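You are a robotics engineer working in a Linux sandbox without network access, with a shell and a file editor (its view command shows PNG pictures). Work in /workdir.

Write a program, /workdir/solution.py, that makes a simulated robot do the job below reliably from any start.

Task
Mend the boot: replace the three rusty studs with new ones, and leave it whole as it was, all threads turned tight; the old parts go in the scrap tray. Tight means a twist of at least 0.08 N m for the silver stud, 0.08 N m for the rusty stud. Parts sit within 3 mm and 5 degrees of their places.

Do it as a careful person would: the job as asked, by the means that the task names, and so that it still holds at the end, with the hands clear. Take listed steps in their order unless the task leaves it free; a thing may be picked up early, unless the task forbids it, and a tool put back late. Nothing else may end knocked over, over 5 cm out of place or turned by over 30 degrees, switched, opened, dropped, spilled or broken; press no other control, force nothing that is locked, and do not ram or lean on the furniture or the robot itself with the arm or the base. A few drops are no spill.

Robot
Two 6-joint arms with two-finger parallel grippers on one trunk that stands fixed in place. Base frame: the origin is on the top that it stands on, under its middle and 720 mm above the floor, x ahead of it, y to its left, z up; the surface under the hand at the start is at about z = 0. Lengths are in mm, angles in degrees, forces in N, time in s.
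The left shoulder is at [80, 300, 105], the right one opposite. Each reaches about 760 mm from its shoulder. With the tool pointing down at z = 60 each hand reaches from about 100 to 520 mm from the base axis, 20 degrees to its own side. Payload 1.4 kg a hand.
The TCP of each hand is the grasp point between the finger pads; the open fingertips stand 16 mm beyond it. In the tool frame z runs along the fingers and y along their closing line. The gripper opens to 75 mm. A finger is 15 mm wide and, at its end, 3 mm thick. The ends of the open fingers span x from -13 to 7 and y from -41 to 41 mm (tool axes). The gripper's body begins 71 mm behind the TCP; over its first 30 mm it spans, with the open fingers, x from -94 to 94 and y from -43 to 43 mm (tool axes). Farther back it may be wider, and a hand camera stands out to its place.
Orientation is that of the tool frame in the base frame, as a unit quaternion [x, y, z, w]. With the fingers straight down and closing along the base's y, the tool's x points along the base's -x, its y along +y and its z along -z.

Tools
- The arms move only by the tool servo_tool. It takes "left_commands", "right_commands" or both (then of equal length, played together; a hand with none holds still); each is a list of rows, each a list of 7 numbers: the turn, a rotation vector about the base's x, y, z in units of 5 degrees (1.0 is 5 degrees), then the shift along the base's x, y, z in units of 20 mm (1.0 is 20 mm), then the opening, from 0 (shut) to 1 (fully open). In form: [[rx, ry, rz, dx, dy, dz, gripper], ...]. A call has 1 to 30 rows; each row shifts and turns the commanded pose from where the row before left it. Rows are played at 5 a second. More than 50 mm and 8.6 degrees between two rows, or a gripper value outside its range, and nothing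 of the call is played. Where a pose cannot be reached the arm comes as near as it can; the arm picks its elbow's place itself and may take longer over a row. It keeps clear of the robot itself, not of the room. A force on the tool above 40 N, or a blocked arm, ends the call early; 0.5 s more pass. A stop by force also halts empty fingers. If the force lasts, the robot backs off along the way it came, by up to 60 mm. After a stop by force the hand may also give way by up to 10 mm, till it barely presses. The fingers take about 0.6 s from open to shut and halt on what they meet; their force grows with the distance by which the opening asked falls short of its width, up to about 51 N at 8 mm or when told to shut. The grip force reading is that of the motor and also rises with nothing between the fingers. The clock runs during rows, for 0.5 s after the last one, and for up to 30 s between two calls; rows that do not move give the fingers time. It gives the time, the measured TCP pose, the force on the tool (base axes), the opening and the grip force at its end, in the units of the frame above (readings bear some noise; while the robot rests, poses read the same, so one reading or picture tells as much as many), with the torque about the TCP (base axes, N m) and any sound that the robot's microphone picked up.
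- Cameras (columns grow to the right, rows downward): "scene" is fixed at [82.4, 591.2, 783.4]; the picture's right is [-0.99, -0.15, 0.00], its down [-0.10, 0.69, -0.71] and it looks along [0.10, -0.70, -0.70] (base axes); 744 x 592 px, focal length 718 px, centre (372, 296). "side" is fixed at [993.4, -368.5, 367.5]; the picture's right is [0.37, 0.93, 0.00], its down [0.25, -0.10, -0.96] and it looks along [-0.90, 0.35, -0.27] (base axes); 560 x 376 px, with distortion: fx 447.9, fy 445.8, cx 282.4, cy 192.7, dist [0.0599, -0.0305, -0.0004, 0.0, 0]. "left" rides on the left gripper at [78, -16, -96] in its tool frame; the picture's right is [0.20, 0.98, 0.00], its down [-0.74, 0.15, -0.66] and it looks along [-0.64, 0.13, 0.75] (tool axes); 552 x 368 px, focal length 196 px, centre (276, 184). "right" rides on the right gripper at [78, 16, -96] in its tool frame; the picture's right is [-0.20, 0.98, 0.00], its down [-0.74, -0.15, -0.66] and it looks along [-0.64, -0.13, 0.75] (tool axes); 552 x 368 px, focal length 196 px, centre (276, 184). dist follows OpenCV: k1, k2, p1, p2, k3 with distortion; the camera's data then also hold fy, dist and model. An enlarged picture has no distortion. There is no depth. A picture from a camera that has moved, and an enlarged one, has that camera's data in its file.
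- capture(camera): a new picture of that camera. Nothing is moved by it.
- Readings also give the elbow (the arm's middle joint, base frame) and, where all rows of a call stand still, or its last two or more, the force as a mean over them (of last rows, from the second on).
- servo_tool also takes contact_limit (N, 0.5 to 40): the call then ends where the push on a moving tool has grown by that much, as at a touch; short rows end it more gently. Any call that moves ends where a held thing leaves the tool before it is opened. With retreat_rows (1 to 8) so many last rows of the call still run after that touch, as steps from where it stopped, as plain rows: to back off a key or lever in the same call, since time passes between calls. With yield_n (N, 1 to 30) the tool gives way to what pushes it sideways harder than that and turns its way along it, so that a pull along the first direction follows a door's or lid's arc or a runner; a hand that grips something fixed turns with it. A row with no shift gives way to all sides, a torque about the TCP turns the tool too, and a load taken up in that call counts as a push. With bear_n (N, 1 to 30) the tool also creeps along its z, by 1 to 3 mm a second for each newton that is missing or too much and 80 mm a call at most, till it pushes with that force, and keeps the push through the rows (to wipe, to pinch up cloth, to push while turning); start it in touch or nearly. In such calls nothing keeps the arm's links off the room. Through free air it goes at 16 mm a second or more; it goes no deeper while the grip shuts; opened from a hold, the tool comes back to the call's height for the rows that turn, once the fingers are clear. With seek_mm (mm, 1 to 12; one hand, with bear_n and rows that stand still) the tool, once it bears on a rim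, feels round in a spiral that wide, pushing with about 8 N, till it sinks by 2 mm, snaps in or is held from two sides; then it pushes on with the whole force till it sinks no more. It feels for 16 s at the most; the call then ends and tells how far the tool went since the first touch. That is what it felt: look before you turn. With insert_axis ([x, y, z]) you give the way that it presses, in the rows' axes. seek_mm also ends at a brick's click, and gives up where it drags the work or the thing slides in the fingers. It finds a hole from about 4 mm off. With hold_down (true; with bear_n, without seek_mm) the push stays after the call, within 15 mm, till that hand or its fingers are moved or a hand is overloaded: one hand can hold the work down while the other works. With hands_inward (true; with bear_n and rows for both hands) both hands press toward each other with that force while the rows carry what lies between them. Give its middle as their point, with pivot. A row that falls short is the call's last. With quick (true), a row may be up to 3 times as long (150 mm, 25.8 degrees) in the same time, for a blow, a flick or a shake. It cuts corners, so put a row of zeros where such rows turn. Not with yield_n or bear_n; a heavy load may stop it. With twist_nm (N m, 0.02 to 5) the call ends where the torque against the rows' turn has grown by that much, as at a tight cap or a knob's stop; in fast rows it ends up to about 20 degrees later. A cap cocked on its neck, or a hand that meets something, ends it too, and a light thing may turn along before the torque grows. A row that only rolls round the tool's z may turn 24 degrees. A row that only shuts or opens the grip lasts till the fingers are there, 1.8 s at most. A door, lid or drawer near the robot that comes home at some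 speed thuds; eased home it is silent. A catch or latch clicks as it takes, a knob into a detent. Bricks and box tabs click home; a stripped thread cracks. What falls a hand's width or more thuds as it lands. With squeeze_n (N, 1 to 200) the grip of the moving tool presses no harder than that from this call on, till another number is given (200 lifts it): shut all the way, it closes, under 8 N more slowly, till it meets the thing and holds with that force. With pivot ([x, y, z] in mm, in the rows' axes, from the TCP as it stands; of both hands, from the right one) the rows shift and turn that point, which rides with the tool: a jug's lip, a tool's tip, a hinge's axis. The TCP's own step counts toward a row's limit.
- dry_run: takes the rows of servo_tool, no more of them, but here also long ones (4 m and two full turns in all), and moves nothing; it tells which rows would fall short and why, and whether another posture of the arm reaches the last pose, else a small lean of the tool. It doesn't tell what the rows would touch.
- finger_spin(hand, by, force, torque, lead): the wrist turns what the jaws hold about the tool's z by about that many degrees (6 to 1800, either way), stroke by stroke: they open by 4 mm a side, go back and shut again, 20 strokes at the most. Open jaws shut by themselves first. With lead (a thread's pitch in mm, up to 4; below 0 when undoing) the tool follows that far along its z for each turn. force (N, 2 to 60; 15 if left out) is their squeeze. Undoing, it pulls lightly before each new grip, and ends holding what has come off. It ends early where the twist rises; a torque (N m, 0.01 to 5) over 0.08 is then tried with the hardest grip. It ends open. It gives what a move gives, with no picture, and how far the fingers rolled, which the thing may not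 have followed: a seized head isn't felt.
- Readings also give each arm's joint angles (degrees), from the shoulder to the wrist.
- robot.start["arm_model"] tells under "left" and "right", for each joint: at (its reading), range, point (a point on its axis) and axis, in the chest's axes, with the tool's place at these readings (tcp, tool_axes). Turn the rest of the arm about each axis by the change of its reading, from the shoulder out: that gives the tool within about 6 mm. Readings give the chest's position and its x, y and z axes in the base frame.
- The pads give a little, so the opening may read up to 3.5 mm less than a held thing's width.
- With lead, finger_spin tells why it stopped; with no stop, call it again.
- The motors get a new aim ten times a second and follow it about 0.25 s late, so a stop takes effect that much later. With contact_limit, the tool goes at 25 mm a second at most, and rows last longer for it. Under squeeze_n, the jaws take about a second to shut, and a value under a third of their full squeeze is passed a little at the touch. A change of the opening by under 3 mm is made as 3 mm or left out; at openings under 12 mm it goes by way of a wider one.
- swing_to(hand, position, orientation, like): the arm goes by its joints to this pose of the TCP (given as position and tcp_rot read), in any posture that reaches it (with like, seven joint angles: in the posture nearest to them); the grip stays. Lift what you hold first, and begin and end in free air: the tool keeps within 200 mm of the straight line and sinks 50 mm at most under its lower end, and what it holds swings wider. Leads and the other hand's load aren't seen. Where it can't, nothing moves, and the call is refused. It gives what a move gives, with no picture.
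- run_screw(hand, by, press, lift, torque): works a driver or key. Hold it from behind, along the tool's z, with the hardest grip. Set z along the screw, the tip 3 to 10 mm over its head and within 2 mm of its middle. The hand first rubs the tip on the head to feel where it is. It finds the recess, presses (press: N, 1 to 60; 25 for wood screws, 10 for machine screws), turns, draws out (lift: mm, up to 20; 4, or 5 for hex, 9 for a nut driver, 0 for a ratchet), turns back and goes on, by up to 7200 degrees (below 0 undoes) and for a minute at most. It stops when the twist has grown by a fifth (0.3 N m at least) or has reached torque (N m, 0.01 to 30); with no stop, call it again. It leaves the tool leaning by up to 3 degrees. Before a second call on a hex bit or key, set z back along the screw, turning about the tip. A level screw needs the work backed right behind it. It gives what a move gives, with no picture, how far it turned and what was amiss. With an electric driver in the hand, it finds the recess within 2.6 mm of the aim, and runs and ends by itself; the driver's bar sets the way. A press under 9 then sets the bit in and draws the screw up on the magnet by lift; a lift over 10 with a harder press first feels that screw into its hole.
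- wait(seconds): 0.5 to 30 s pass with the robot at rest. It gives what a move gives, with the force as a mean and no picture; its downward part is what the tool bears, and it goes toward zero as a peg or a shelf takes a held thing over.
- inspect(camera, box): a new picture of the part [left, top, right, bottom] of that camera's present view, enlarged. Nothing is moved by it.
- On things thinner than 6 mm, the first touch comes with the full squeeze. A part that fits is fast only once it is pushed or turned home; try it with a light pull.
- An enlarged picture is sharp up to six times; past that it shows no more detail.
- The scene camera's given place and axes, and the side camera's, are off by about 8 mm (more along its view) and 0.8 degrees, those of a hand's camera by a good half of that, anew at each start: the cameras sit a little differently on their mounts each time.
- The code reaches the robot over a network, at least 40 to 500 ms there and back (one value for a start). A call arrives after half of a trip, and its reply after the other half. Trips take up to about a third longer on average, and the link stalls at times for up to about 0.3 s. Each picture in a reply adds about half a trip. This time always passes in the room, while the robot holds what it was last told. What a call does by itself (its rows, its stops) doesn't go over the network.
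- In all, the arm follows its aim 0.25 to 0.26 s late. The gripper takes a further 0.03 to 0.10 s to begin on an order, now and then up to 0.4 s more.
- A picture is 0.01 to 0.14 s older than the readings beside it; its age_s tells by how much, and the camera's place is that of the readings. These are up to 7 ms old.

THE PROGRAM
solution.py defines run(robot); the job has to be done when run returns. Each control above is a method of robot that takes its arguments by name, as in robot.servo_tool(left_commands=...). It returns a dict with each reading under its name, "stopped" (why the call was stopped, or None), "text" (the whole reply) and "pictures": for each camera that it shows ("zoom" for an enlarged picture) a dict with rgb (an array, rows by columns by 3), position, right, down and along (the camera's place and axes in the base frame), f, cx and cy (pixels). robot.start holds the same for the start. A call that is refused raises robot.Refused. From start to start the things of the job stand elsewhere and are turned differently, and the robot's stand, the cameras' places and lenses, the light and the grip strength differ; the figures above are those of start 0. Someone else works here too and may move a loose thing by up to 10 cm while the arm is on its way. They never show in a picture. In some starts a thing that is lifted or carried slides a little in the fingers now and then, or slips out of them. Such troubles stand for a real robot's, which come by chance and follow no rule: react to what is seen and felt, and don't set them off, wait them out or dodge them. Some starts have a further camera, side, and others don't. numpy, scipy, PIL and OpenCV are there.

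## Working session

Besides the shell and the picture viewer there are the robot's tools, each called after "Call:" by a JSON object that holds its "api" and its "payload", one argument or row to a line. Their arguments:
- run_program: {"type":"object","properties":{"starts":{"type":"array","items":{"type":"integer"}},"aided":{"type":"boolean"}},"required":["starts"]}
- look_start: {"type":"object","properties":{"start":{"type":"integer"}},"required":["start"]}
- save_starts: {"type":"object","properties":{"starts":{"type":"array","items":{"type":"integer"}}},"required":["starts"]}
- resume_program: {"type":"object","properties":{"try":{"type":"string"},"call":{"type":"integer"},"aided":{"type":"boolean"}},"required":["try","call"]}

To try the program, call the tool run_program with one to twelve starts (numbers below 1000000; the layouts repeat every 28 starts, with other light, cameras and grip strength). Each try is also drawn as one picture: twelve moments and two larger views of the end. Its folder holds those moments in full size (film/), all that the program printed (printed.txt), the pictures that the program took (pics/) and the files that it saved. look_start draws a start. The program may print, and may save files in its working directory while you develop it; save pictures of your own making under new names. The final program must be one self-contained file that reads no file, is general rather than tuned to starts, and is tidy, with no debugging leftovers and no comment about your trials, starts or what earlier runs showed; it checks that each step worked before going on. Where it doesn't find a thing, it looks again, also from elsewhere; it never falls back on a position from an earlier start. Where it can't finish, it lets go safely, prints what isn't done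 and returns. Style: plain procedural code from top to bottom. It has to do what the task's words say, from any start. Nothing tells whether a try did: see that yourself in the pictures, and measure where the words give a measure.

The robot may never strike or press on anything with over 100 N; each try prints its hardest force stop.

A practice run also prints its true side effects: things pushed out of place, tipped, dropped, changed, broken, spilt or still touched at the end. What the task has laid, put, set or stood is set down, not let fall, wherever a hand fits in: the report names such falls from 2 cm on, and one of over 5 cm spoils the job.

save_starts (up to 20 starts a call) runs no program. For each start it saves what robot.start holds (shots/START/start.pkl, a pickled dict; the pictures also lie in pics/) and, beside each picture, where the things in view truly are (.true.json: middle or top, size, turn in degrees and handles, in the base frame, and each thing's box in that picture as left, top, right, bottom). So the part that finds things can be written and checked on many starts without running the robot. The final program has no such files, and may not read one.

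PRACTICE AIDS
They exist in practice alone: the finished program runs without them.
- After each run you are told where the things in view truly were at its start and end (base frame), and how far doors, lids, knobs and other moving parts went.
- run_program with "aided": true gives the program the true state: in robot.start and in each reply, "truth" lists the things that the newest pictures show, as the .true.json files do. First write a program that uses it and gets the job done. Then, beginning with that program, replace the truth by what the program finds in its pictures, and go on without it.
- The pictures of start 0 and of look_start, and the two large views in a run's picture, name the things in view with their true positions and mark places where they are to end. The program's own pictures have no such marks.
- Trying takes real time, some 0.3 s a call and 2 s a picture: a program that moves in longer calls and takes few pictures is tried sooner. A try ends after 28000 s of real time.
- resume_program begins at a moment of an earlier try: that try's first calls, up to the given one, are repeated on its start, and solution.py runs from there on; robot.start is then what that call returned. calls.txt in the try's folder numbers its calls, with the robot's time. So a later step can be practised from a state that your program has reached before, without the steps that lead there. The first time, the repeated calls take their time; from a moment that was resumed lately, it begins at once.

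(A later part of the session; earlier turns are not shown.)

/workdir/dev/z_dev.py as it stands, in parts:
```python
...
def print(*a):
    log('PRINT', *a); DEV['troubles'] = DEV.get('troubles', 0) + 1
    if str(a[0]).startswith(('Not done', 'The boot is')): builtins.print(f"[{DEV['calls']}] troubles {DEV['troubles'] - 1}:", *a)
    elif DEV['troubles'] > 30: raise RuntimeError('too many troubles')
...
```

```bash
cd /workdir && cat src/[a-y]_*.py > solution.py && python3 -m py_compile solution.py; d=$(ls -d runs/*_start598 | tail -1); echo $d; grep -A14 "> holds_twist" $d/log.txt | sed -E 's/ +/ /g; s/<y[^>]*>//' | cut -c1-150 | tail -15
```

```text
runs/053_start598
1098 1460 > holds_twist(plan)
1100 1464 roll(plan, 182.58, 20) = False -> r [180.3,-61.8,134.2]  F[0.8, 1.6, 1.4] Tz-0.01 w31.2 g0.1 
1101 1464 refind q0.78 d [1.7,0.7,0.2] [0.0,0.1,-0.0]
1103 1466 settle(right, [181.4,-59.8,120.1], , [0.0,0.0,13.0], 1.30, 2) = None -> r [180.8,-60.4,133.8] <y-177 z[-0.0,-0.0,-1.0]> F[0.3, 0.8, 1.7] Tz0
1104 1468 shut(right, 19) = 16.40 -> r [180.9,-60.8,132.2]  F[-0.7, 0.1, 2.0] Tz0.03 w16.4 g16.4 
1105 1469 roll(plan, 179.70, 3, -0.50) = False -> r [180.4,-60.0,132.2]  F[0.8, -1.5, -1.9] Tz0.18 w16.4 g17.4 
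1106 1470 roll(plan, 176.70, 3, -0.50) = False -> r [180.2,-59.9,132.2]  F[1.1, -1.6, -3.0] Tz0.25 w16.8 g19.3 
1107 1471 roll(plan, 173.70, 3, -0.50) = False -> r [180.3,-59.7,132.2]  F[1.9, -0.5, -1.5] Tz0.2 w17.2 g21.5 
1107 1471 < holds_twist = True 
1109 1473 move(right, [181.4,-59.8,156.5], ) = None -> r [181.0,-59.9,155.2] <y-185 z[-0.0,-0.0,-1.0]> F[-0.5, -0.4, -1.0] Tz-0.01 w31.2 g0.0 
1110 1473 refind q0.79 d [0.2,-1.4,-1.0] [-0.2,0.3,-0.2]
1111 1473 seated_stud(right, 4, 0.00) = {out=-0.09 flats=64.10} 
1111 1473 > clear_hands()
1112 1478 go_over(right, [257.0,-334.7,181.0], ) = None -> r [259.0,-334.0,181.9] <y-9 z[0.0,-0.0,-1.0]> F[2.3, -0.3, 1.7] Tz0.04 w31.2 g0.1 
1112 1478 END real 1856 cpu 7
```

```bash
cd /workdir; cat src/[a-y]_*.py | cmp - solution.py && echo "solution.py is the tidy build"; ls runs | grep -E "_start6[4-9][0-9]$"
```

```text
solution.py is the tidy build
```

Call:
{"api": "run_program", "payload": {
  "starts": [653,654,655,656,657,658,659,660,661,662,663,664]
}}

```text
start 653: the program ran to its end; ended at 1422 s after 1155 calls; force stops 0; side effects: none; picture: runs/054_start653/film.png
truly, at the start (base frame, mm): football boot middle [223.0, 47.0, 57.0], turned -81.0 degrees; silver stud middle [307.0, -102.0, 9.0], turned -96.0 degrees; silver stud middle [229.0, 147.0, 120.0], turned -81.0 degrees; silver stud middle [198.0, 18.0, 120.0], turned -81.0 degrees; silver stud middle [235.0, -109.0, 9.0], turned -121.0 degrees; silver stud middle [280.0, -387.0, 9.0], turned -4.0 degrees; silver stud middle [262.0, -29.0, 120.0], turned -81.0 degrees; rusty stud middle [186.0, 140.0, 120.0], turned -81.0 degrees; rusty stud middle [257.0, 28.0, 120.0], turned -81.0 degrees; rusty stud middle [211.0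, -38.0, 120.0], turned -81.0 degrees; scrap tray top [412.0, -237.0, 12.0], turned -97.0 degrees; black right sandal middle [416.0, 360.0, 40.0], turned 136.0 degrees; scrap tray middle [412.0, -237.0, 19.0], turned -97.0 degrees; stud board middle [373.0, -232.0, 9.0], turned -97.0 degrees; pale blue toothbrush middle [415.0, 191.0, 7.0], turned 95.0 degrees; cream brush cup middle [310.0, -470.0, 48.0], turned -90.0 degrees
truly, at the end (base frame, mm): football boot middle [223.0, 46.0, 57.0], turned -81.0 degrees; silver stud middle [209.0, -39.0, 120.0], turned -32.0 degrees; silver stud middle [229.0, 146.0, 120.0], turned -81.0 degrees; silver stud middle [197.0, 17.0, 120.0], turned -81.0 degrees; silver stud middle [256.0, 26.0, 120.0], turned -16.0 degrees; silver stud middle [187.0, 140.0, 120.0], turned -150.0 degrees; silver stud middle [261.0, -31.0, 120.0], turned -81.0 degrees; rusty stud middle [411.0, -242.0, 21.0], turned -175.0 degrees; rusty stud middle [393.0, -205.0, 24.0], turned 128.0 degrees; rusty stud middle [370.0, -284.0, 21.0], turned 145.0 degrees; scrap tray top [412.0, -237.0, 12.0], turned -97.0 degrees; cream brush cup middle [310.0, -470.0, 48.0], turned -90.0 degrees; stud board middle [373.0, -232.0, 9.0], turned -97.0 degrees; black right sandal middle [416.0, 360.0, 40.0], turned 136.0 degrees; scrap tray middle [412.0, -237.0, 19.0], turned -97.0 degrees; sponge middle [450.0, -510.0, 16.0]
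The boot is mended.

start 654: the program ran to its end; ended at 1406 s after 1065 calls; force stops 0; side effects: none; picture: runs/054_start654/film.png
truly, at the start (base frame, mm): football boot middle [194.0, 32.0, 57.0], turned -69.0 degrees; silver stud middle [190.0, -395.0, 9.0], turned -66.0 degrees; silver stud middle [179.0, 132.0, 120.0], turned -69.0 degrees; silver stud middle [175.0, -2.0, 120.0], turned -69.0 degrees; silver stud middle [213.0, -152.0, 17.0], turned -88.0 degrees; silver stud middle [310.0, -107.0, 9.0], turned -2.0 degrees; silver stud middle [247.0, -35.0, 120.0], turned -69.0 degrees; rusty stud middle [139.0, 116.0, 120.0], turned -69.0 degrees; rusty stud middle [231.0, 20.0, 120.0], turned -69.0 degrees; rusty stud middle [199.0, -53.0, 120.0], turned -69.0 degrees; scrap tray top [327.0, -253.0, 12.0], turned -95.0 degrees; black right sandal middle [366.0, 360.0, 40.0], turned 136.0 degrees; scrap tray middle [327.0, -253.0, 19.0], turned -95.0 degrees; pale blue toothbrush middle [365.0, 191.0, 7.0], turned 95.0 degrees; black sandal sole middle [503.0, -286.0, 15.0], turned -91.0 degrees; stud board middle [288.0, -250.0, 9.0], turned -95.0 degrees
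truly, at the end (base frame, mm): football boot middle [193.0, 32.0, 57.0], turned -70.0 degrees; silver stud middle [230.0, 20.0, 120.0], turned -89.0 degrees; silver stud middle [179.0, 132.0, 120.0], turned -70.0 degrees; silver stud middle [173.0, -1.0, 120.0], turned -70.0 degrees; silver stud middle [197.0, -53.0, 120.0], turned 11.0 degrees; silver stud middle [138.0, 117.0, 120.0], turned -60.0 degrees; silver stud middle [246.0, -35.0, 120.0], turned -70.0 degrees; rusty stud middle [335.0, -240.0, 21.0], turned 180.0 degrees; rusty stud middle [308.0, -291.0, 24.0], turned 129.0 degrees; rusty stud middle [336.0, -293.0, 21.0], turned 59.0 degrees; scrap tray top [328.0, -254.0, 12.0], turned -95.0 degrees; scrap tray middle [328.0, -254.0, 19.0], turned -95.0 degrees; stud board middle [289.0, -250.0, 9.0], turned -95.0 degrees; cream brush cup middle [260.0, -470.0, 48.0], turned -90.0 degrees; black right sandal middle [366.0, 360.0, 40.0], turned 136.0 degrees; sponge middle [400.0, -510.0, 16.0]
put_in: stopped in row 8 (right hand): the held thing left the tool; the commanded pose is now the measured one
The boot is mended.

start 655: the program ran to its end; ended at 1332 s after 951 calls; force stops 0; side effects: none; picture: runs/054_start655/film.png
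truly, at the start (base frame, mm): football boot middle [178.0, 94.0, 57.0], turned -87.0 degrees; silver stud middle [259.0, -266.0, 17.0], turned -127.0 degrees; silver stud middle [195.0, 193.0, 120.0], turned -87.0 degrees; silver stud middle [149.0, 68.0, 120.0], turned -87.0 degrees; silver stud middle [341.0, -363.0, 9.0], turned -99.0 degrees; silver stud middle [308.0, -335.0, 17.0], turned 76.0 degrees; silver stud middle [208.0, 14.0, 120.0], turned -87.0 degrees; rusty stud middle [152.0, 191.0, 120.0], turned -87.0 degrees; rusty stud middle [209.0, 71.0, 120.0], turned -87.0 degrees; rusty stud middle [156.0, 11.0, 120.0], turned -87.0 degrees; scrap tray top [419.0, -180.0, 12.0], turned 173.0 degrees; black right sandal middle [416.0, 360.0, 40.0], turned 136.0 degrees; stud board middle [372.0, -254.0, 9.0], turned -102.0 degrees; pale blue toothbrush middle [415.0, 191.0, 7.0], turned 95.0 degrees; scrap tray middle [419.0, -180.0, 19.0], turned 173.0 degrees; cream brush cup middle [310.0, -470.0, 48.0], turned -90.0 degrees
truly, at the end (base frame, mm): football boot middle [178.0, 94.0, 57.0], turned -87.0 degrees; silver stud middle [209.0, 71.0, 120.0], turned -134.0 degrees; silver stud middle [194.0, 193.0, 120.0], turned -87.0 degrees; silver stud middle [149.0, 68.0, 120.0], turned -87.0 degrees; silver stud middle [151.0, 191.0, 120.0], turned -164.0 degrees; silver stud middle [156.0, 11.0, 120.0], turned -160.0 degrees; silver stud middle [208.0, 14.0, 120.0], turned -87.0 degrees; rusty stud middle [413.0, -179.0, 24.0], turned 18.0 degrees; rusty stud middle [443.0, -187.0, 21.0], turned 55.0 degrees; rusty stud middle [361.0, -193.0, 21.0], turned 81.0 degrees; scrap tray top [419.0, -180.0, 12.0], turned 173.0 degrees; cream brush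 cup middle [310.0, -470.0, 48.0], turned -90.0 degrees; stud board middle [372.0, -254.0, 9.0], turned -102.0 degrees; black right sandal middle [416.0, 360.0, 40.0], turned 136.0 degrees; scrap tray middle [419.0, -180.0, 19.0], turned 173.0 degrees; sponge middle [450.0, -510.0, 16.0]
truly, parts that move: steel pump dish slides from 0 (shut) to 6 (open) mm: -0 at the start, -0 to -0 on the way, -0 at the end
The boot is mended.

start 656: the program ran to its end; ended at 1511 s after 1033 calls; force stops 0; side effects: none; picture: runs/054_start656/film.png
truly, at the start (base frame, mm): football boot middle [306.0, 18.0, 57.0], turned -89.0 degrees; silver stud middle [432.0, -180.0, 10.0], turned 4.0 degrees; silver stud middle [326.0, 116.0, 120.0], turned -89.0 degrees; silver stud middle [276.0, -7.0, 120.0], turned -89.0 degrees; silver stud middle [207.0, -200.0, 9.0], turned -16.0 degrees; silver stud middle [223.0, -329.0, 9.0], turned -136.0 degrees; silver stud middle [333.0, -63.0, 120.0], turned -89.0 degrees; rusty stud middle [283.0, 116.0, 120.0], turned -89.0 degrees; rusty stud middle [336.0, -6.0, 120.0], turned -89.0 degrees; rusty stud middle [281.0, -64.0, 120.0], turned -89.0 degrees; scrap tray top [426.0, -294.0, 12.0], turned -99.0 degrees; scrap tray middle [426.0, -294.0, 19.0], turned -99.0 degrees; stud board middle [386.0, -288.0, 9.0], turned -99.0 degrees; black right sandal middle [416.0, 360.0, 40.0], turned 136.0 degrees; pale blue toothbrush middle [415.0, 191.0, 7.0], turned 95.0 degrees; cream brush cup middle [310.0, -470.0, 48.0], turned -90.0 degrees
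truly, at the end (base frame, mm): football boot middle [306.0, 18.0, 57.0], turned -89.0 degrees; silver stud middle [281.0, -64.0, 120.0], turned -149.0 degrees; silver stud middle [326.0, 116.0, 120.0], turned -89.0 degrees; silver stud middle [276.0, -7.0, 120.0], turned -89.0 degrees; silver stud middle [336.0, -7.0, 120.0], turned -129.0 degrees; silver stud middle [283.0, 116.0, 120.0], turned 92.0 degrees; silver stud middle [333.0, -64.0, 120.0], turned -89.0 degrees; rusty stud middle [420.0, -297.0, 21.0], turned 67.0 degrees; rusty stud middle [443.0, -248.0, 21.0], turned -169.0 degrees; rusty stud middle [424.0, -337.0, 21.0], turned 10.0 degrees; scrap tray top [426.0, -294.0, 12.0], turned -99.0 degrees; cream brush cup middle [310.0, -470.0, 48.0], turned -90.0 degrees; stud board middle [386.0, -288.0, 9.0], turned -99.0 degrees; scrap tray middle [426.0, -294.0, 19.0], turned -99.0 degrees; black right sandal middle [416.0, 360.0, 40.0], turned 136.0 degrees; sponge middle [450.0, -510.0, 16.0]
The boot is mended.

start 657: the program ran to its end; ended at 1286 s after 884 calls; force stops 0; side effects: none; picture: runs/054_start657/film.png
truly, at the start (base frame, mm): football boot middle [165.0, -2.0, 57.0], turned -78.0 degrees; silver stud middle [245.0, -339.0, 17.0], turned 172.0 degrees; silver stud middle [165.0, 99.0, 120.0], turned -78.0 degrees; silver stud middle [141.0, -32.0, 120.0], turned -78.0 degrees; silver stud middle [444.0, -260.0, 9.0], turned 141.0 degrees; silver stud middle [334.0, -205.0, 9.0], turned -75.0 degrees; silver stud middle [208.0, -76.0, 120.0], turned -78.0 degrees; rusty stud middle [123.0, 90.0, 120.0], turned -78.0 degrees; rusty stud middle [200.0, -19.0, 120.0], turned -78.0 degrees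; rusty stud middle [157.0, -87.0, 120.0], turned -78.0 degrees; scrap tray top [370.0, -380.0, 12.0], turned -114.0 degrees; black right sandal middle [416.0, 260.0, 40.0], turned 136.0 degrees; scrap tray middle [370.0, -380.0, 19.0], turned -114.0 degrees; stud board middle [347.0, -372.0, 9.0], turned -114.0 degrees; cotton swab middle [568.0, 389.0, 27.0], turned -74.0 degrees; pale blue toothbrush middle [415.0, 91.0, 7.0], turned 95.0 degrees
truly, at the end (base frame, mm): football boot middle [165.0, -2.0, 57.0], turned -78.0 degrees; silver stud middle [156.0, -88.0, 120.0], turned -85.0 degrees; silver stud middle [166.0, 98.0, 120.0], turned -78.0 degrees; silver stud middle [141.0, -33.0, 120.0], turned -78.0 degrees; silver stud middle [199.0, -20.0, 120.0], turned 112.0 degrees; silver stud middle [124.0, 90.0, 120.0], turned -159.0 degrees; silver stud middle [207.0, -77.0, 120.0], turned -78.0 degrees; rusty stud middle [333.0, -394.0, 21.0], turned 41.0 degrees; rusty stud middle [359.0, -354.0, 24.0], turned 106.0 degrees; rusty stud middle [376.0, -378.0, 21.0], turned 34.0 degrees; scrap tray top [370.0, -380.0, 12.0], turned -114.0 degrees; stud board middle [347.0, -372.0, 9.0], turned -114.0 degrees; scrap tray middle [370.0, -380.0, 19.0], turned -114.0 degrees; cream brush cup middle [310.0, -570.0, 48.0], turned -90.0 degrees; black right sandal middle [416.0, 260.0, 40.0], turned 136.0 degrees; clear swab tub middle [585.0, 392.0, 35.0], turned -90.0 degrees
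The boot is mended.

start 658: the program ran to its end; ended at 1610 s after 1450 calls; force stops 0; side effects: none; picture: runs/054_start658/film.png
truly, at the start (base frame, mm): football boot middle [171.0, 33.0, 57.0], turned -103.0 degrees; silver stud middle [335.0, -344.0, 17.0], turned 147.0 degrees; silver stud middle [214.0, 124.0, 120.0], turned -103.0 degrees; silver stud middle [136.0, 15.0, 120.0], turned -103.0 degrees; silver stud middle [397.0, -139.0, 9.0], turned -92.0 degrees; silver stud middle [279.0, -194.0, 17.0], turned 161.0 degrees; silver stud middle [179.0, -52.0, 120.0], turned -103.0 degrees; rusty stud middle [172.0, 134.0, 120.0], turned -103.0 degrees; rusty stud middle [195.0, 2.0, 120.0], turned -103.0 degrees; rusty stud middle [128.0, -41.0, 120.0], turned -103.0 degrees; scrap tray top [428.0, -305.0, 12.0], turned 99.0 degrees; scrap tray middle [428.0, -305.0, 19.0], turned 99.0 degrees; stud board middle [394.0, -248.0, 9.0], turned -84.0 degrees; black right sandal middle [416.0, 360.0, 40.0], turned 136.0 degrees; pale blue toothbrush middle [415.0, 191.0, 7.0], turned 95.0 degrees; cream brush cup middle [310.0, -470.0, 48.0], turned -90.0 degrees
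truly, at the end (base frame, mm): football boot middle [171.0, 33.0, 57.0], turned -102.0 degrees; silver stud middle [195.0, 2.0, 120.0], turned -147.0 degrees; silver stud middle [213.0, 124.0, 120.0], turned -102.0 degrees; silver stud middle [137.0, 15.0, 120.0], turned -102.0 degrees; silver stud middle [171.0, 134.0, 120.0], turned -172.0 degrees; silver stud middle [128.0, -41.0, 120.0], turned -53.0 degrees; silver stud middle [179.0, -52.0, 120.0], turned -102.0 degrees; rusty stud middle [416.0, -305.0, 21.0], turned -118.0 degrees; rusty stud middle [434.0, -258.0, 21.0], turned 104.0 degrees; rusty stud middle [479.0, -352.0, 22.0], turned 35.0 degrees; scrap tray top [429.0, -305.0, 12.0], turned 99.0 degrees; cream brush cup middle [310.0, -470.0, 48.0], turned -90.0 degrees; stud board middle [394.0, -248.0, 9.0], turned -84.0 degrees; scrap tray middle [429.0, -305.0, 19.0], turned 99.0 degrees; black right sandal middle [416.0, 360.0, 40.0], turned 136.0 degrees; sponge middle [450.0, -510.0, 16.0]
put_in: a stud is not where it was seen
The boot is mended.

start 659: the program ran to its end; ended at 1337 s after 1018 calls; force stops 0; side effects: none; picture: runs/054_start659/film.png
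truly, at the start (base frame, mm): football boot middle [177.0, 43.0, 57.0], turned -76.0 degrees; silver stud middle [206.0, -227.0, 9.0], turned -99.0 degrees; silver stud middle [173.0, 143.0, 120.0], turned -76.0 degrees; silver stud middle [154.0, 11.0, 120.0], turned -76.0 degrees; silver stud middle [244.0, -170.0, 17.0], turned 69.0 degrees; silver stud middle [220.0, -139.0, 9.0], turned 62.0 degrees; silver stud middle [222.0, -30.0, 120.0], turned -76.0 degrees; rusty stud middle [132.0, 133.0, 120.0], turned -76.0 degrees; rusty stud middle [212.0, 26.0, 120.0], turned -76.0 degrees; rusty stud middle [172.0, -43.0, 120.0], turned -76.0 degrees; scrap tray top [367.0, -178.0, 12.0], turned -13.0 degrees; black right sandal middle [416.0, 360.0, 40.0], turned 136.0 degrees; stud board middle [335.0, -255.0, 9.0], turned -90.0 degrees; pale blue toothbrush middle [415.0, 191.0, 7.0], turned 95.0 degrees; scrap tray middle [367.0, -178.0, 19.0], turned -13.0 degrees; black sandal sole middle [567.0, -230.0, 15.0], turned -72.0 degrees
truly, at the end (base frame, mm): football boot middle [177.0, 43.0, 57.0], turned -76.0 degrees; silver stud middle [212.0, 26.0, 120.0], turned 176.0 degrees; silver stud middle [173.0, 143.0, 120.0], turned -76.0 degrees; silver stud middle [154.0, 12.0, 120.0], turned -76.0 degrees; silver stud middle [172.0, -43.0, 120.0], turned -135.0 degrees; silver stud middle [132.0, 133.0, 120.0], turned -173.0 degrees; silver stud middle [222.0, -30.0, 120.0], turned -76.0 degrees; rusty stud middle [387.0, -196.0, 21.0], turned -179.0 degrees; rusty stud middle [352.0, -172.0, 24.0], turned 102.0 degrees; rusty stud middle [401.0, -166.0, 21.0], turned 55.0 degrees; scrap tray top [367.0, -178.0, 12.0], turned -13.0 degrees; cream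 brush cup middle [310.0, -470.0, 48.0], turned -90.0 degrees; stud board middle [335.0, -255.0, 9.0], turned -90.0 degrees; black right sandal middle [416.0, 360.0, 40.0], turned 136.0 degrees; scrap tray middle [367.0, -178.0, 19.0], turned -13.0 degrees; sponge middle [450.0, -510.0, 16.0]
truly, parts that move: steel pump dish slides from 0 (shut) to 6 (open) mm: -0 at the start, -0 to -0 on the way, -0 at the end
The boot is mended.

start 660: the program ran to its end; ended at 1393 s after 1264 calls; force stops 0; side effects: none; picture: runs/054_start660/film.png
truly, at the start (base frame, mm): football boot middle [182.0, 17.0, 57.0], turned -81.0 degrees; silver stud middle [285.0, -200.0, 9.0], turned -120.0 degrees; silver stud middle [187.0, 118.0, 120.0], turned -81.0 degrees; silver stud middle [156.0, -12.0, 120.0], turned -81.0 degrees; silver stud middle [247.0, -428.0, 17.0], turned 95.0 degrees; silver stud middle [321.0, -474.0, 9.0], turned -112.0 degrees; silver stud middle [221.0, -59.0, 120.0], turned -81.0 degrees; rusty stud middle [145.0, 111.0, 120.0], turned -81.0 degrees; rusty stud middle [216.0, -2.0, 120.0], turned -81.0 degrees; rusty stud middle [170.0, -68.0, 120.0], turned -81.0 degrees; scrap tray top [399.0, -307.0, 12.0], turned -164.0 degrees; black right sandal middle [416.0, 260.0, 40.0], turned 136.0 degrees; scrap tray middle [399.0, -307.0, 19.0], turned -164.0 degrees; stud board middle [350.0, -356.0, 9.0], turned -88.0 degrees; cotton swab middle [568.0, 389.0, 27.0], turned -74.0 degrees; pale blue toothbrush middle [415.0, 91.0, 7.0], turned 95.0 degrees
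truly, at the end (base frame, mm): football boot middle [182.0, 17.0, 57.0], turned -81.0 degrees; silver stud middle [145.0, 111.0, 120.0], turned -63.0 degrees; silver stud middle [187.0, 118.0, 120.0], turned -81.0 degrees; silver stud middle [156.0, -12.0, 120.0], turned -81.0 degrees; silver stud middle [169.0, -68.0, 120.0], turned -113.0 degrees; silver stud middle [215.0, -3.0, 120.0], turned -119.0 degrees; silver stud middle [221.0, -59.0, 120.0], turned -81.0 degrees; rusty stud middle [387.0, -320.0, 21.0], turned -173.0 degrees; rusty stud middle [400.0, -278.0, 21.0], turned 38.0 degrees; rusty stud middle [427.0, -284.0, 21.0], turned 90.0 degrees; scrap tray top [399.0, -307.0, 12.0], turned -164.0 degrees; stud board middle [350.0, -356.0, 9.0], turned -88.0 degrees; scrap tray middle [399.0, -307.0, 19.0], turned -164.0 degrees; cream brush cup middle [310.0, -570.0, 48.0], turned -90.0 degrees; black right sandal middle [416.0, 260.0, 40.0], turned 136.0 degrees; white wipe middle [475.0, -91.0, 30.0], its own corners [[470.0, -13.0, 26.0], [408.0, -155.0, 2.0], [522.0, -179.0, 0.0], [494.0, -19.0, 24.0]], 58% lying open
put_in: a stud is not where it was seen
The boot is mended.

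start 661: the program ran to its end; ended at 1762 s after 1209 calls; force stops 0; side effects: none; picture: runs/054_start661/film.png
truly, at the start (base frame, mm): football boot middle [130.0, -30.0, 57.0], turned -82.0 degrees; silver stud middle [200.0, -263.0, 9.0], turned -31.0 degrees; silver stud middle [138.0, 71.0, 120.0], turned -82.0 degrees; silver stud middle [104.0, -58.0, 120.0], turned -82.0 degrees; silver stud middle [358.0, -223.0, 17.0], turned -168.0 degrees; silver stud middle [239.0, -432.0, 9.0], turned -25.0 degrees; silver stud middle [167.0, -107.0, 120.0], turned -82.0 degrees; rusty stud middle [96.0, 65.0, 120.0], turned -82.0 degrees; rusty stud middle [163.0, -50.0, 120.0], turned -82.0 degrees; rusty stud middle [115.0, -114.0, 120.0], turned -82.0 degrees; scrap tray top [370.0, -338.0, 12.0], turned -107.0 degrees; black right sandal middle [416.0, 310.0, 40.0], turned 136.0 degrees; scrap tray middle [370.0, -338.0, 19.0], turned -107.0 degrees; stud board middle [335.0, -305.0, 9.0], turned -90.0 degrees; pale blue toothbrush middle [415.0, 141.0, 7.0], turned 95.0 degrees; black sandal sole middle [573.0, -287.0, 15.0], turned -75.0 degrees
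truly, at the end (base frame, mm): football boot middle [129.0, -29.0, 57.0], turned -82.0 degrees; silver stud middle [163.0, -49.0, 120.0], turned -104.0 degrees; silver stud middle [137.0, 72.0, 120.0], turned -82.0 degrees; silver stud middle [103.0, -57.0, 120.0], turned -82.0 degrees; silver stud middle [115.0, -113.0, 120.0], turned -85.0 degrees; silver stud middle [94.0, 66.0, 120.0], turned -52.0 degrees; silver stud middle [167.0, -106.0, 120.0], turned -82.0 degrees; rusty stud middle [374.0, -331.0, 21.0], turned -169.0 degrees; rusty stud middle [327.0, -360.0, 21.0], turned 45.0 degrees; rusty stud middle [370.0, -377.0, 21.0], turned 36.0 degrees; scrap tray top [370.0, -338.0, 12.0], turned -107.0 degrees; stud board middle [335.0, -305.0, 9.0], turned -90.0 degrees; scrap tray middle [370.0, -338.0, 19.0], turned -107.0 degrees; cream brush cup middle [310.0, -520.0, 48.0], turned -90.0 degrees; black right sandal middle [416.0, 310.0, 40.0], turned 136.0 degrees; sponge middle [450.0, -560.0, 16.0]
truly, parts that move: steel pump dish slides from 0 (shut) to 6 (open) mm: -0 at the start, -0 to -0 on the way, -0 at the end
The boot is mended.

start 662: the program ran to its end; ended at 1667 s after 1303 calls; force stops 0; side effects: none; picture: runs/054_start662/film.png
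truly, at the start (base frame, mm): football boot middle [134.0, 44.0, 57.0], turned -94.0 degrees; silver stud middle [371.0, -158.0, 9.0], turned 105.0 degrees; silver stud middle [163.0, 141.0, 120.0], turned -94.0 degrees; silver stud middle [103.0, 22.0, 120.0], turned -94.0 degrees; silver stud middle [223.0, -154.0, 9.0], turned 134.0 degrees; silver stud middle [210.0, -192.0, 9.0], turned -47.0 degrees; silver stud middle [155.0, -39.0, 120.0], turned -94.0 degrees; rusty stud middle [120.0, 144.0, 120.0], turned -94.0 degrees; rusty stud middle [163.0, 17.0, 120.0], turned -94.0 degrees; rusty stud middle [103.0, -36.0, 120.0], turned -94.0 degrees; scrap tray top [356.0, -320.0, 12.0], turned 11.0 degrees; scrap tray middle [356.0, -320.0, 19.0], turned 11.0 degrees; black right sandal middle [416.0, 360.0, 40.0], turned 136.0 degrees; stud board middle [327.0, -274.0, 9.0], turned -95.0 degrees; pale blue toothbrush middle [415.0, 191.0, 7.0], turned 95.0 degrees; cream brush cup middle [310.0, -470.0, 48.0], turned -90.0 degrees
truly, at the end (base frame, mm): football boot middle [134.0, 44.0, 57.0], turned -94.0 degrees; silver stud middle [162.0, 17.0, 120.0], turned -20.0 degrees; silver stud middle [163.0, 140.0, 120.0], turned -94.0 degrees; silver stud middle [103.0, 21.0, 120.0], turned -94.0 degrees; silver stud middle [120.0, 144.0, 120.0], turned -179.0 degrees; silver stud middle [102.0, -36.0, 120.0], turned -83.0 degrees; silver stud middle [154.0, -39.0, 120.0], turned -94.0 degrees; rusty stud middle [357.0, -338.0, 21.0], turned 80.0 degrees; rusty stud middle [341.0, -305.0, 21.0], turned 110.0 degrees; rusty stud middle [389.0, -308.0, 21.0], turned 62.0 degrees; scrap tray top [356.0, -320.0, 12.0], turned 11.0 degrees; scrap tray middle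 [356.0, -320.0, 19.0], turned 11.0 degrees; stud board middle [328.0, -274.0, 9.0], turned -96.0 degrees; cream brush cup middle [310.0, -470.0, 48.0], turned -90.0 degrees; black right sandal middle [416.0, 360.0, 40.0], turned 136.0 degrees; sponge middle [450.0, -510.0, 16.0]
truly, parts that move: steel pump dish slides from 0 (shut) to 6 (open) mm: -0 at the start, -0 to -0 on the way, -0 at the end
The boot is mended.

start 663: the program ran to its end; ended at 1649 s after 1046 calls; force stops 0; side effects: none; picture: runs/054_start663/film.png
truly, at the start (base frame, mm): football boot middle [131.0, 11.0, 57.0], turned -96.0 degrees; silver stud middle [239.0, -259.0, 17.0], turned -174.0 degrees; silver stud middle [162.0, 107.0, 120.0], turned -96.0 degrees; silver stud middle [99.0, -11.0, 120.0], turned -96.0 degrees; silver stud middle [314.0, -169.0, 9.0], turned 53.0 degrees; silver stud middle [269.0, -155.0, 9.0], turned -65.0 degrees; silver stud middle [149.0, -73.0, 120.0], turned -96.0 degrees; rusty stud middle [120.0, 111.0, 120.0], turned -96.0 degrees; rusty stud middle [159.0, -17.0, 120.0], turned -96.0 degrees; rusty stud middle [97.0, -68.0, 120.0], turned -96.0 degrees; scrap tray top [318.0, -326.0, 12.0], turned -91.0 degrees; black right sandal middle [366.0, 310.0, 40.0], turned 136.0 degrees; scrap tray middle [318.0, -326.0, 19.0], turned -91.0 degrees; stud board middle [278.0, -326.0, 9.0], turned -91.0 degrees; black sandal sole middle [529.0, -332.0, 15.0], turned -99.0 degrees; steel pump dish middle [580.0, 292.0, 95.0], slid to -0.0 (shut 0.0, open 6.0)
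truly, at the end (base frame, mm): football boot middle [130.0, 11.0, 57.0], turned -96.0 degrees; silver stud middle [95.0, -67.0, 120.0], turned -110.0 degrees; silver stud middle [163.0, 106.0, 120.0], turned -96.0 degrees; silver stud middle [98.0, -10.0, 120.0], turned -96.0 degrees; silver stud middle [120.0, 111.0, 120.0], turned 168.0 degrees; silver stud middle [157.0, -17.0, 120.0], turned -142.0 degrees; silver stud middle [147.0, -73.0, 120.0], turned -96.0 degrees; rusty stud middle [315.0, -327.0, 21.0], turned -4.0 degrees; rusty stud middle [303.0, -368.0, 24.0], turned 114.0 degrees; rusty stud middle [345.0, -289.0, 24.0], turned 114.0 degrees; scrap tray top [318.0, -326.0, 12.0], turned -91.0 degrees; stud board middle [278.0, -326.0, 9.0], turned -91.0 degrees; scrap tray middle [318.0, -326.0, 19.0], turned -91.0 degrees; black right sandal middle [366.0, 310.0, 40.0], turned 136.0 degrees; cream brush cup middle [260.0, -520.0, 48.0], turned -90.0 degrees; cotton swab middle [518.0, 439.0, 27.0], turned -74.0 degrees
truly, parts that move: steel pump dish slides from 0 (shut) to 6 (open) mm: -0 at the start, -0 to -0 on the way, -0 at the end
The boot is mended.

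start 664: the program ran to its end; ended at 1401 s after 918 calls; force stops 0; side effects: none; picture: runs/054_start664/film.png
truly, at the start (base frame, mm): football boot middle [209.0, 42.0, 57.0], turned -96.0 degrees; silver stud middle [229.0, -312.0, 17.0], turned 65.0 degrees; silver stud middle [240.0, 138.0, 120.0], turned -96.0 degrees; silver stud middle [177.0, 21.0, 120.0], turned -96.0 degrees; silver stud middle [202.0, -202.0, 9.0], turned -119.0 degrees; silver stud middle [314.0, -377.0, 9.0], turned 140.0 degrees; silver stud middle [227.0, -41.0, 120.0], turned -96.0 degrees; rusty stud middle [197.0, 143.0, 120.0], turned -96.0 degrees; rusty stud middle [237.0, 15.0, 120.0], turned -96.0 degrees; rusty stud middle [175.0, -36.0, 120.0], turned -96.0 degrees; scrap tray top [375.0, -255.0, 12.0], turned -90.0 degrees; scrap tray middle [375.0, -255.0, 19.0], turned -90.0 degrees; black right sandal middle [416.0, 360.0, 40.0], turned 136.0 degrees; stud board middle [335.0, -255.0, 9.0], turned -90.0 degrees; pale blue toothbrush middle [415.0, 191.0, 7.0], turned 95.0 degrees; black sandal sole middle [567.0, -286.0, 15.0], turned -77.0 degrees
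truly, at the end (base frame, mm): football boot middle [208.0, 44.0, 57.0], turned -95.0 degrees; silver stud middle [175.0, -35.0, 120.0], turned -148.0 degrees; silver stud middle [239.0, 140.0, 120.0], turned -95.0 degrees; silver stud middle [176.0, 22.0, 120.0], turned -95.0 degrees; silver stud middle [236.0, 17.0, 120.0], turned -129.0 degrees; silver stud middle [196.0, 144.0, 120.0], turned -119.0 degrees; silver stud middle [227.0, -40.0, 120.0], turned -95.0 degrees; rusty stud middle [367.0, -251.0, 21.0], turned -87.0 degrees; rusty stud middle [361.0, -294.0, 24.0], turned 130.0 degrees; rusty stud middle [383.0, -217.0, 21.0], turned 26.0 degrees; scrap tray top [375.0, -255.0, 12.0], turned -90.0 degrees; stud board middle [335.0, -255.0, 9.0], turned -90.0 degrees; cream brush cup middle [310.0, -470.0, 48.0], turned -90.0 degrees; scrap tray middle [375.0, -255.0, 19.0], turned -90.0 degrees; black right sandal middle [416.0, 360.0, 40.0], turned 136.0 degrees; sponge middle [450.0, -510.0, 16.0]
The boot is mended.
```

```bash
cd /workdir; cmp solution.py runs/054_start664/solution.py && echo "solution.py is the file that was run"; python - <<'E'
import numpy as np
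T={653:((412,-237,-97),[(411,-242),(393,-205),(370,-284)]),654:((328,-254,-95),[(335,-240),(308,-291),(336,-293)]),
655:((419,-180,173),[(413,-179),(443,-187),(361,-193)]),656:((426,-294,-99),[(420,-297),(443,-248),(424,-337)]),
657:((370,-380,-114),[(333,-394),(359,-354),(376,-378)]),658:((429,-305,99),[(416,-305),(434,-258),(479,-352)]),
659:((367,-178,-13),[(387,-196),(352,-172),(401,-166)]),660:((399,-307,-164),[(387,-320),(400,-278),(427,-284)]),
661:((370,-338,-107),[(374,-331),(327,-360),(370,-377)]),662:((356,-320,11),[(357,-338),(341,-305),(389,-308)]),
663:((318,-326,-91),[(315,-327),(303,-368),(345,-289)]),664:((375,-255,-90),[(367,-251),(361,-294),(383,-217)])}
for s,((x,y,a),P) in T.items():
    c,n=np.cos(np.radians(a)),np.sin(np.radians(a)); d=(np.array(P)-[x,y])@np.array([[c,-n],[n,c]])
    print(s,'least distance inside the rim: %.0f mm'%([75,55]-abs(d)).min())
E
ls runs/054_start658/film | tail -4; grep -h -i -E "thud|crack|sound" runs/054_start*/calls.txt runs/054_start*/printed.txt | head
```

```text
solution.py is the file that was run
653 least distance inside the rim: 19 mm
654 least distance inside the rim: 36 mm
655 least distance inside the rim: 19 mm
656 least distance inside the rim: 27 mm
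657 least distance inside the rim: 27 mm
658 least distance inside the rim: 13 mm
659 least distance inside the rim: 36 mm
660 least distance inside the rim: 27 mm
661 least distance inside the rim: 20 mm
662 least distance inside the rim: 37 mm
663 least distance inside the rim: 29 mm
664 least distance inside the rim: 36 mm
08_898s.png
09_1110s.png
10_1366s.png
11_1610s.png
```

View /workdir/runs/054_start658/film.png

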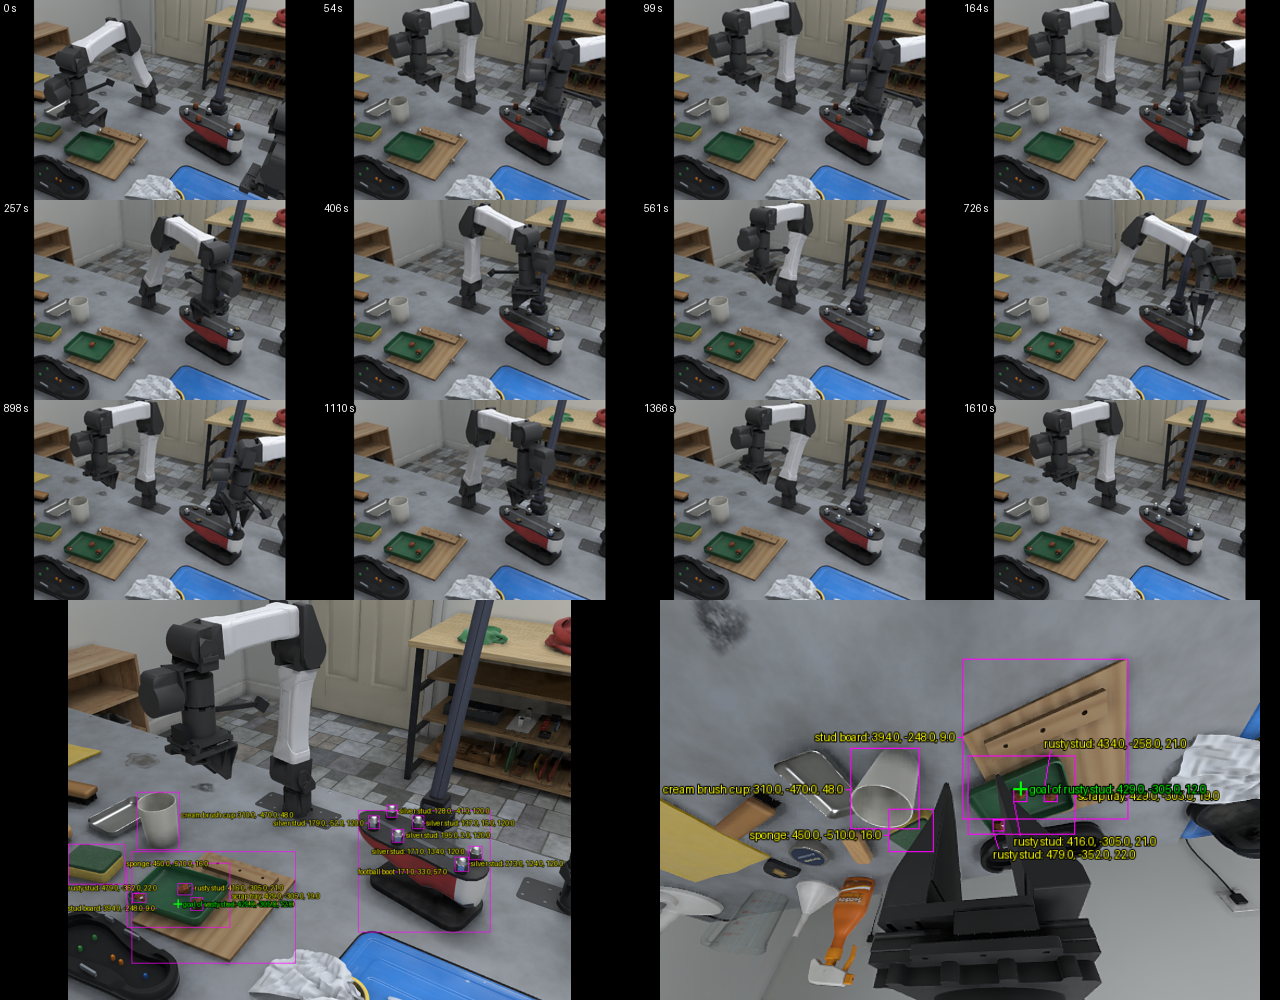

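View /workdir/runs/054_start654/film.png

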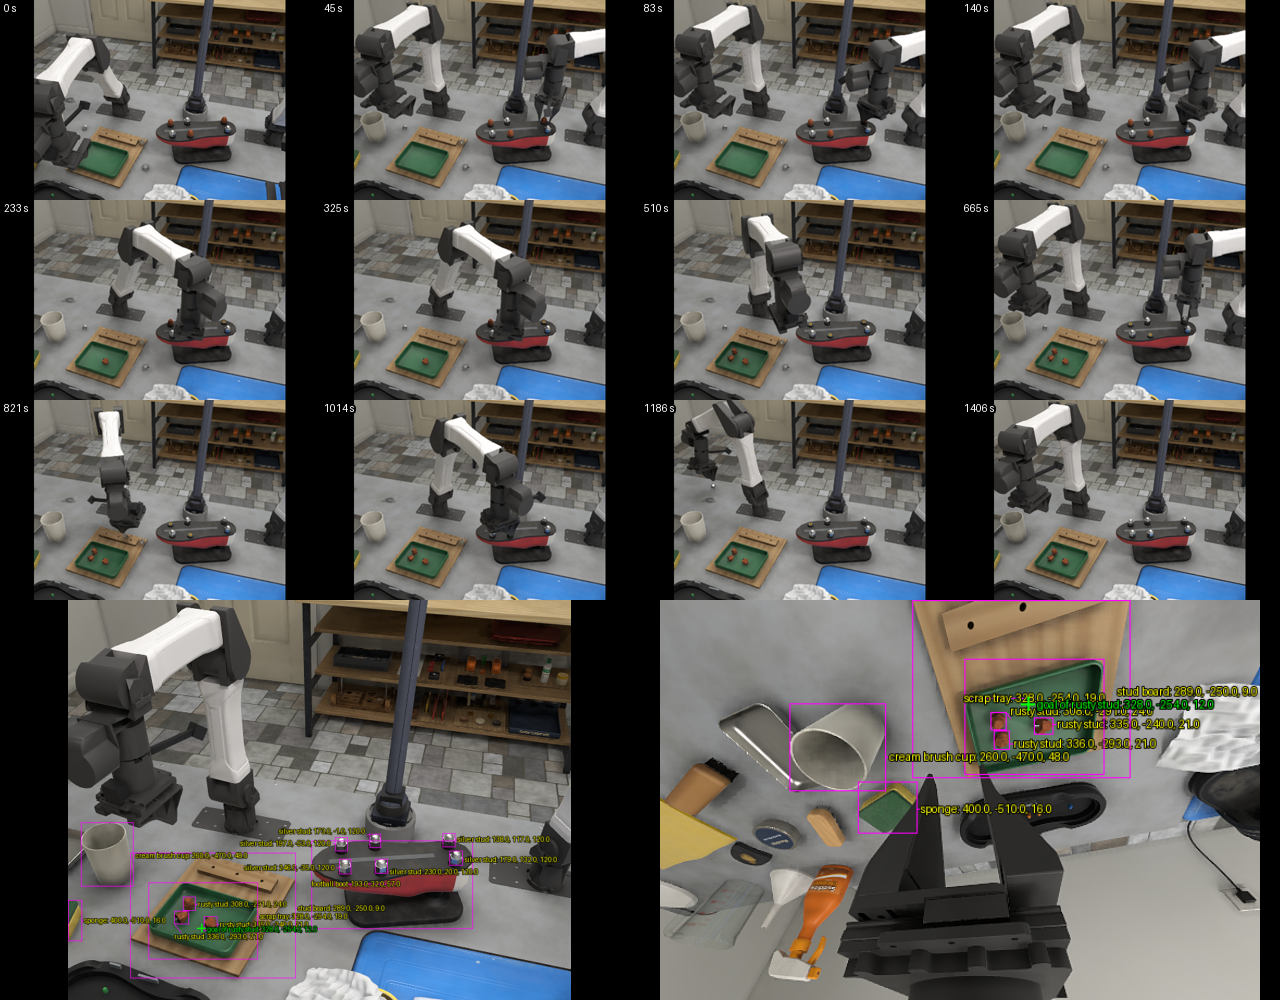

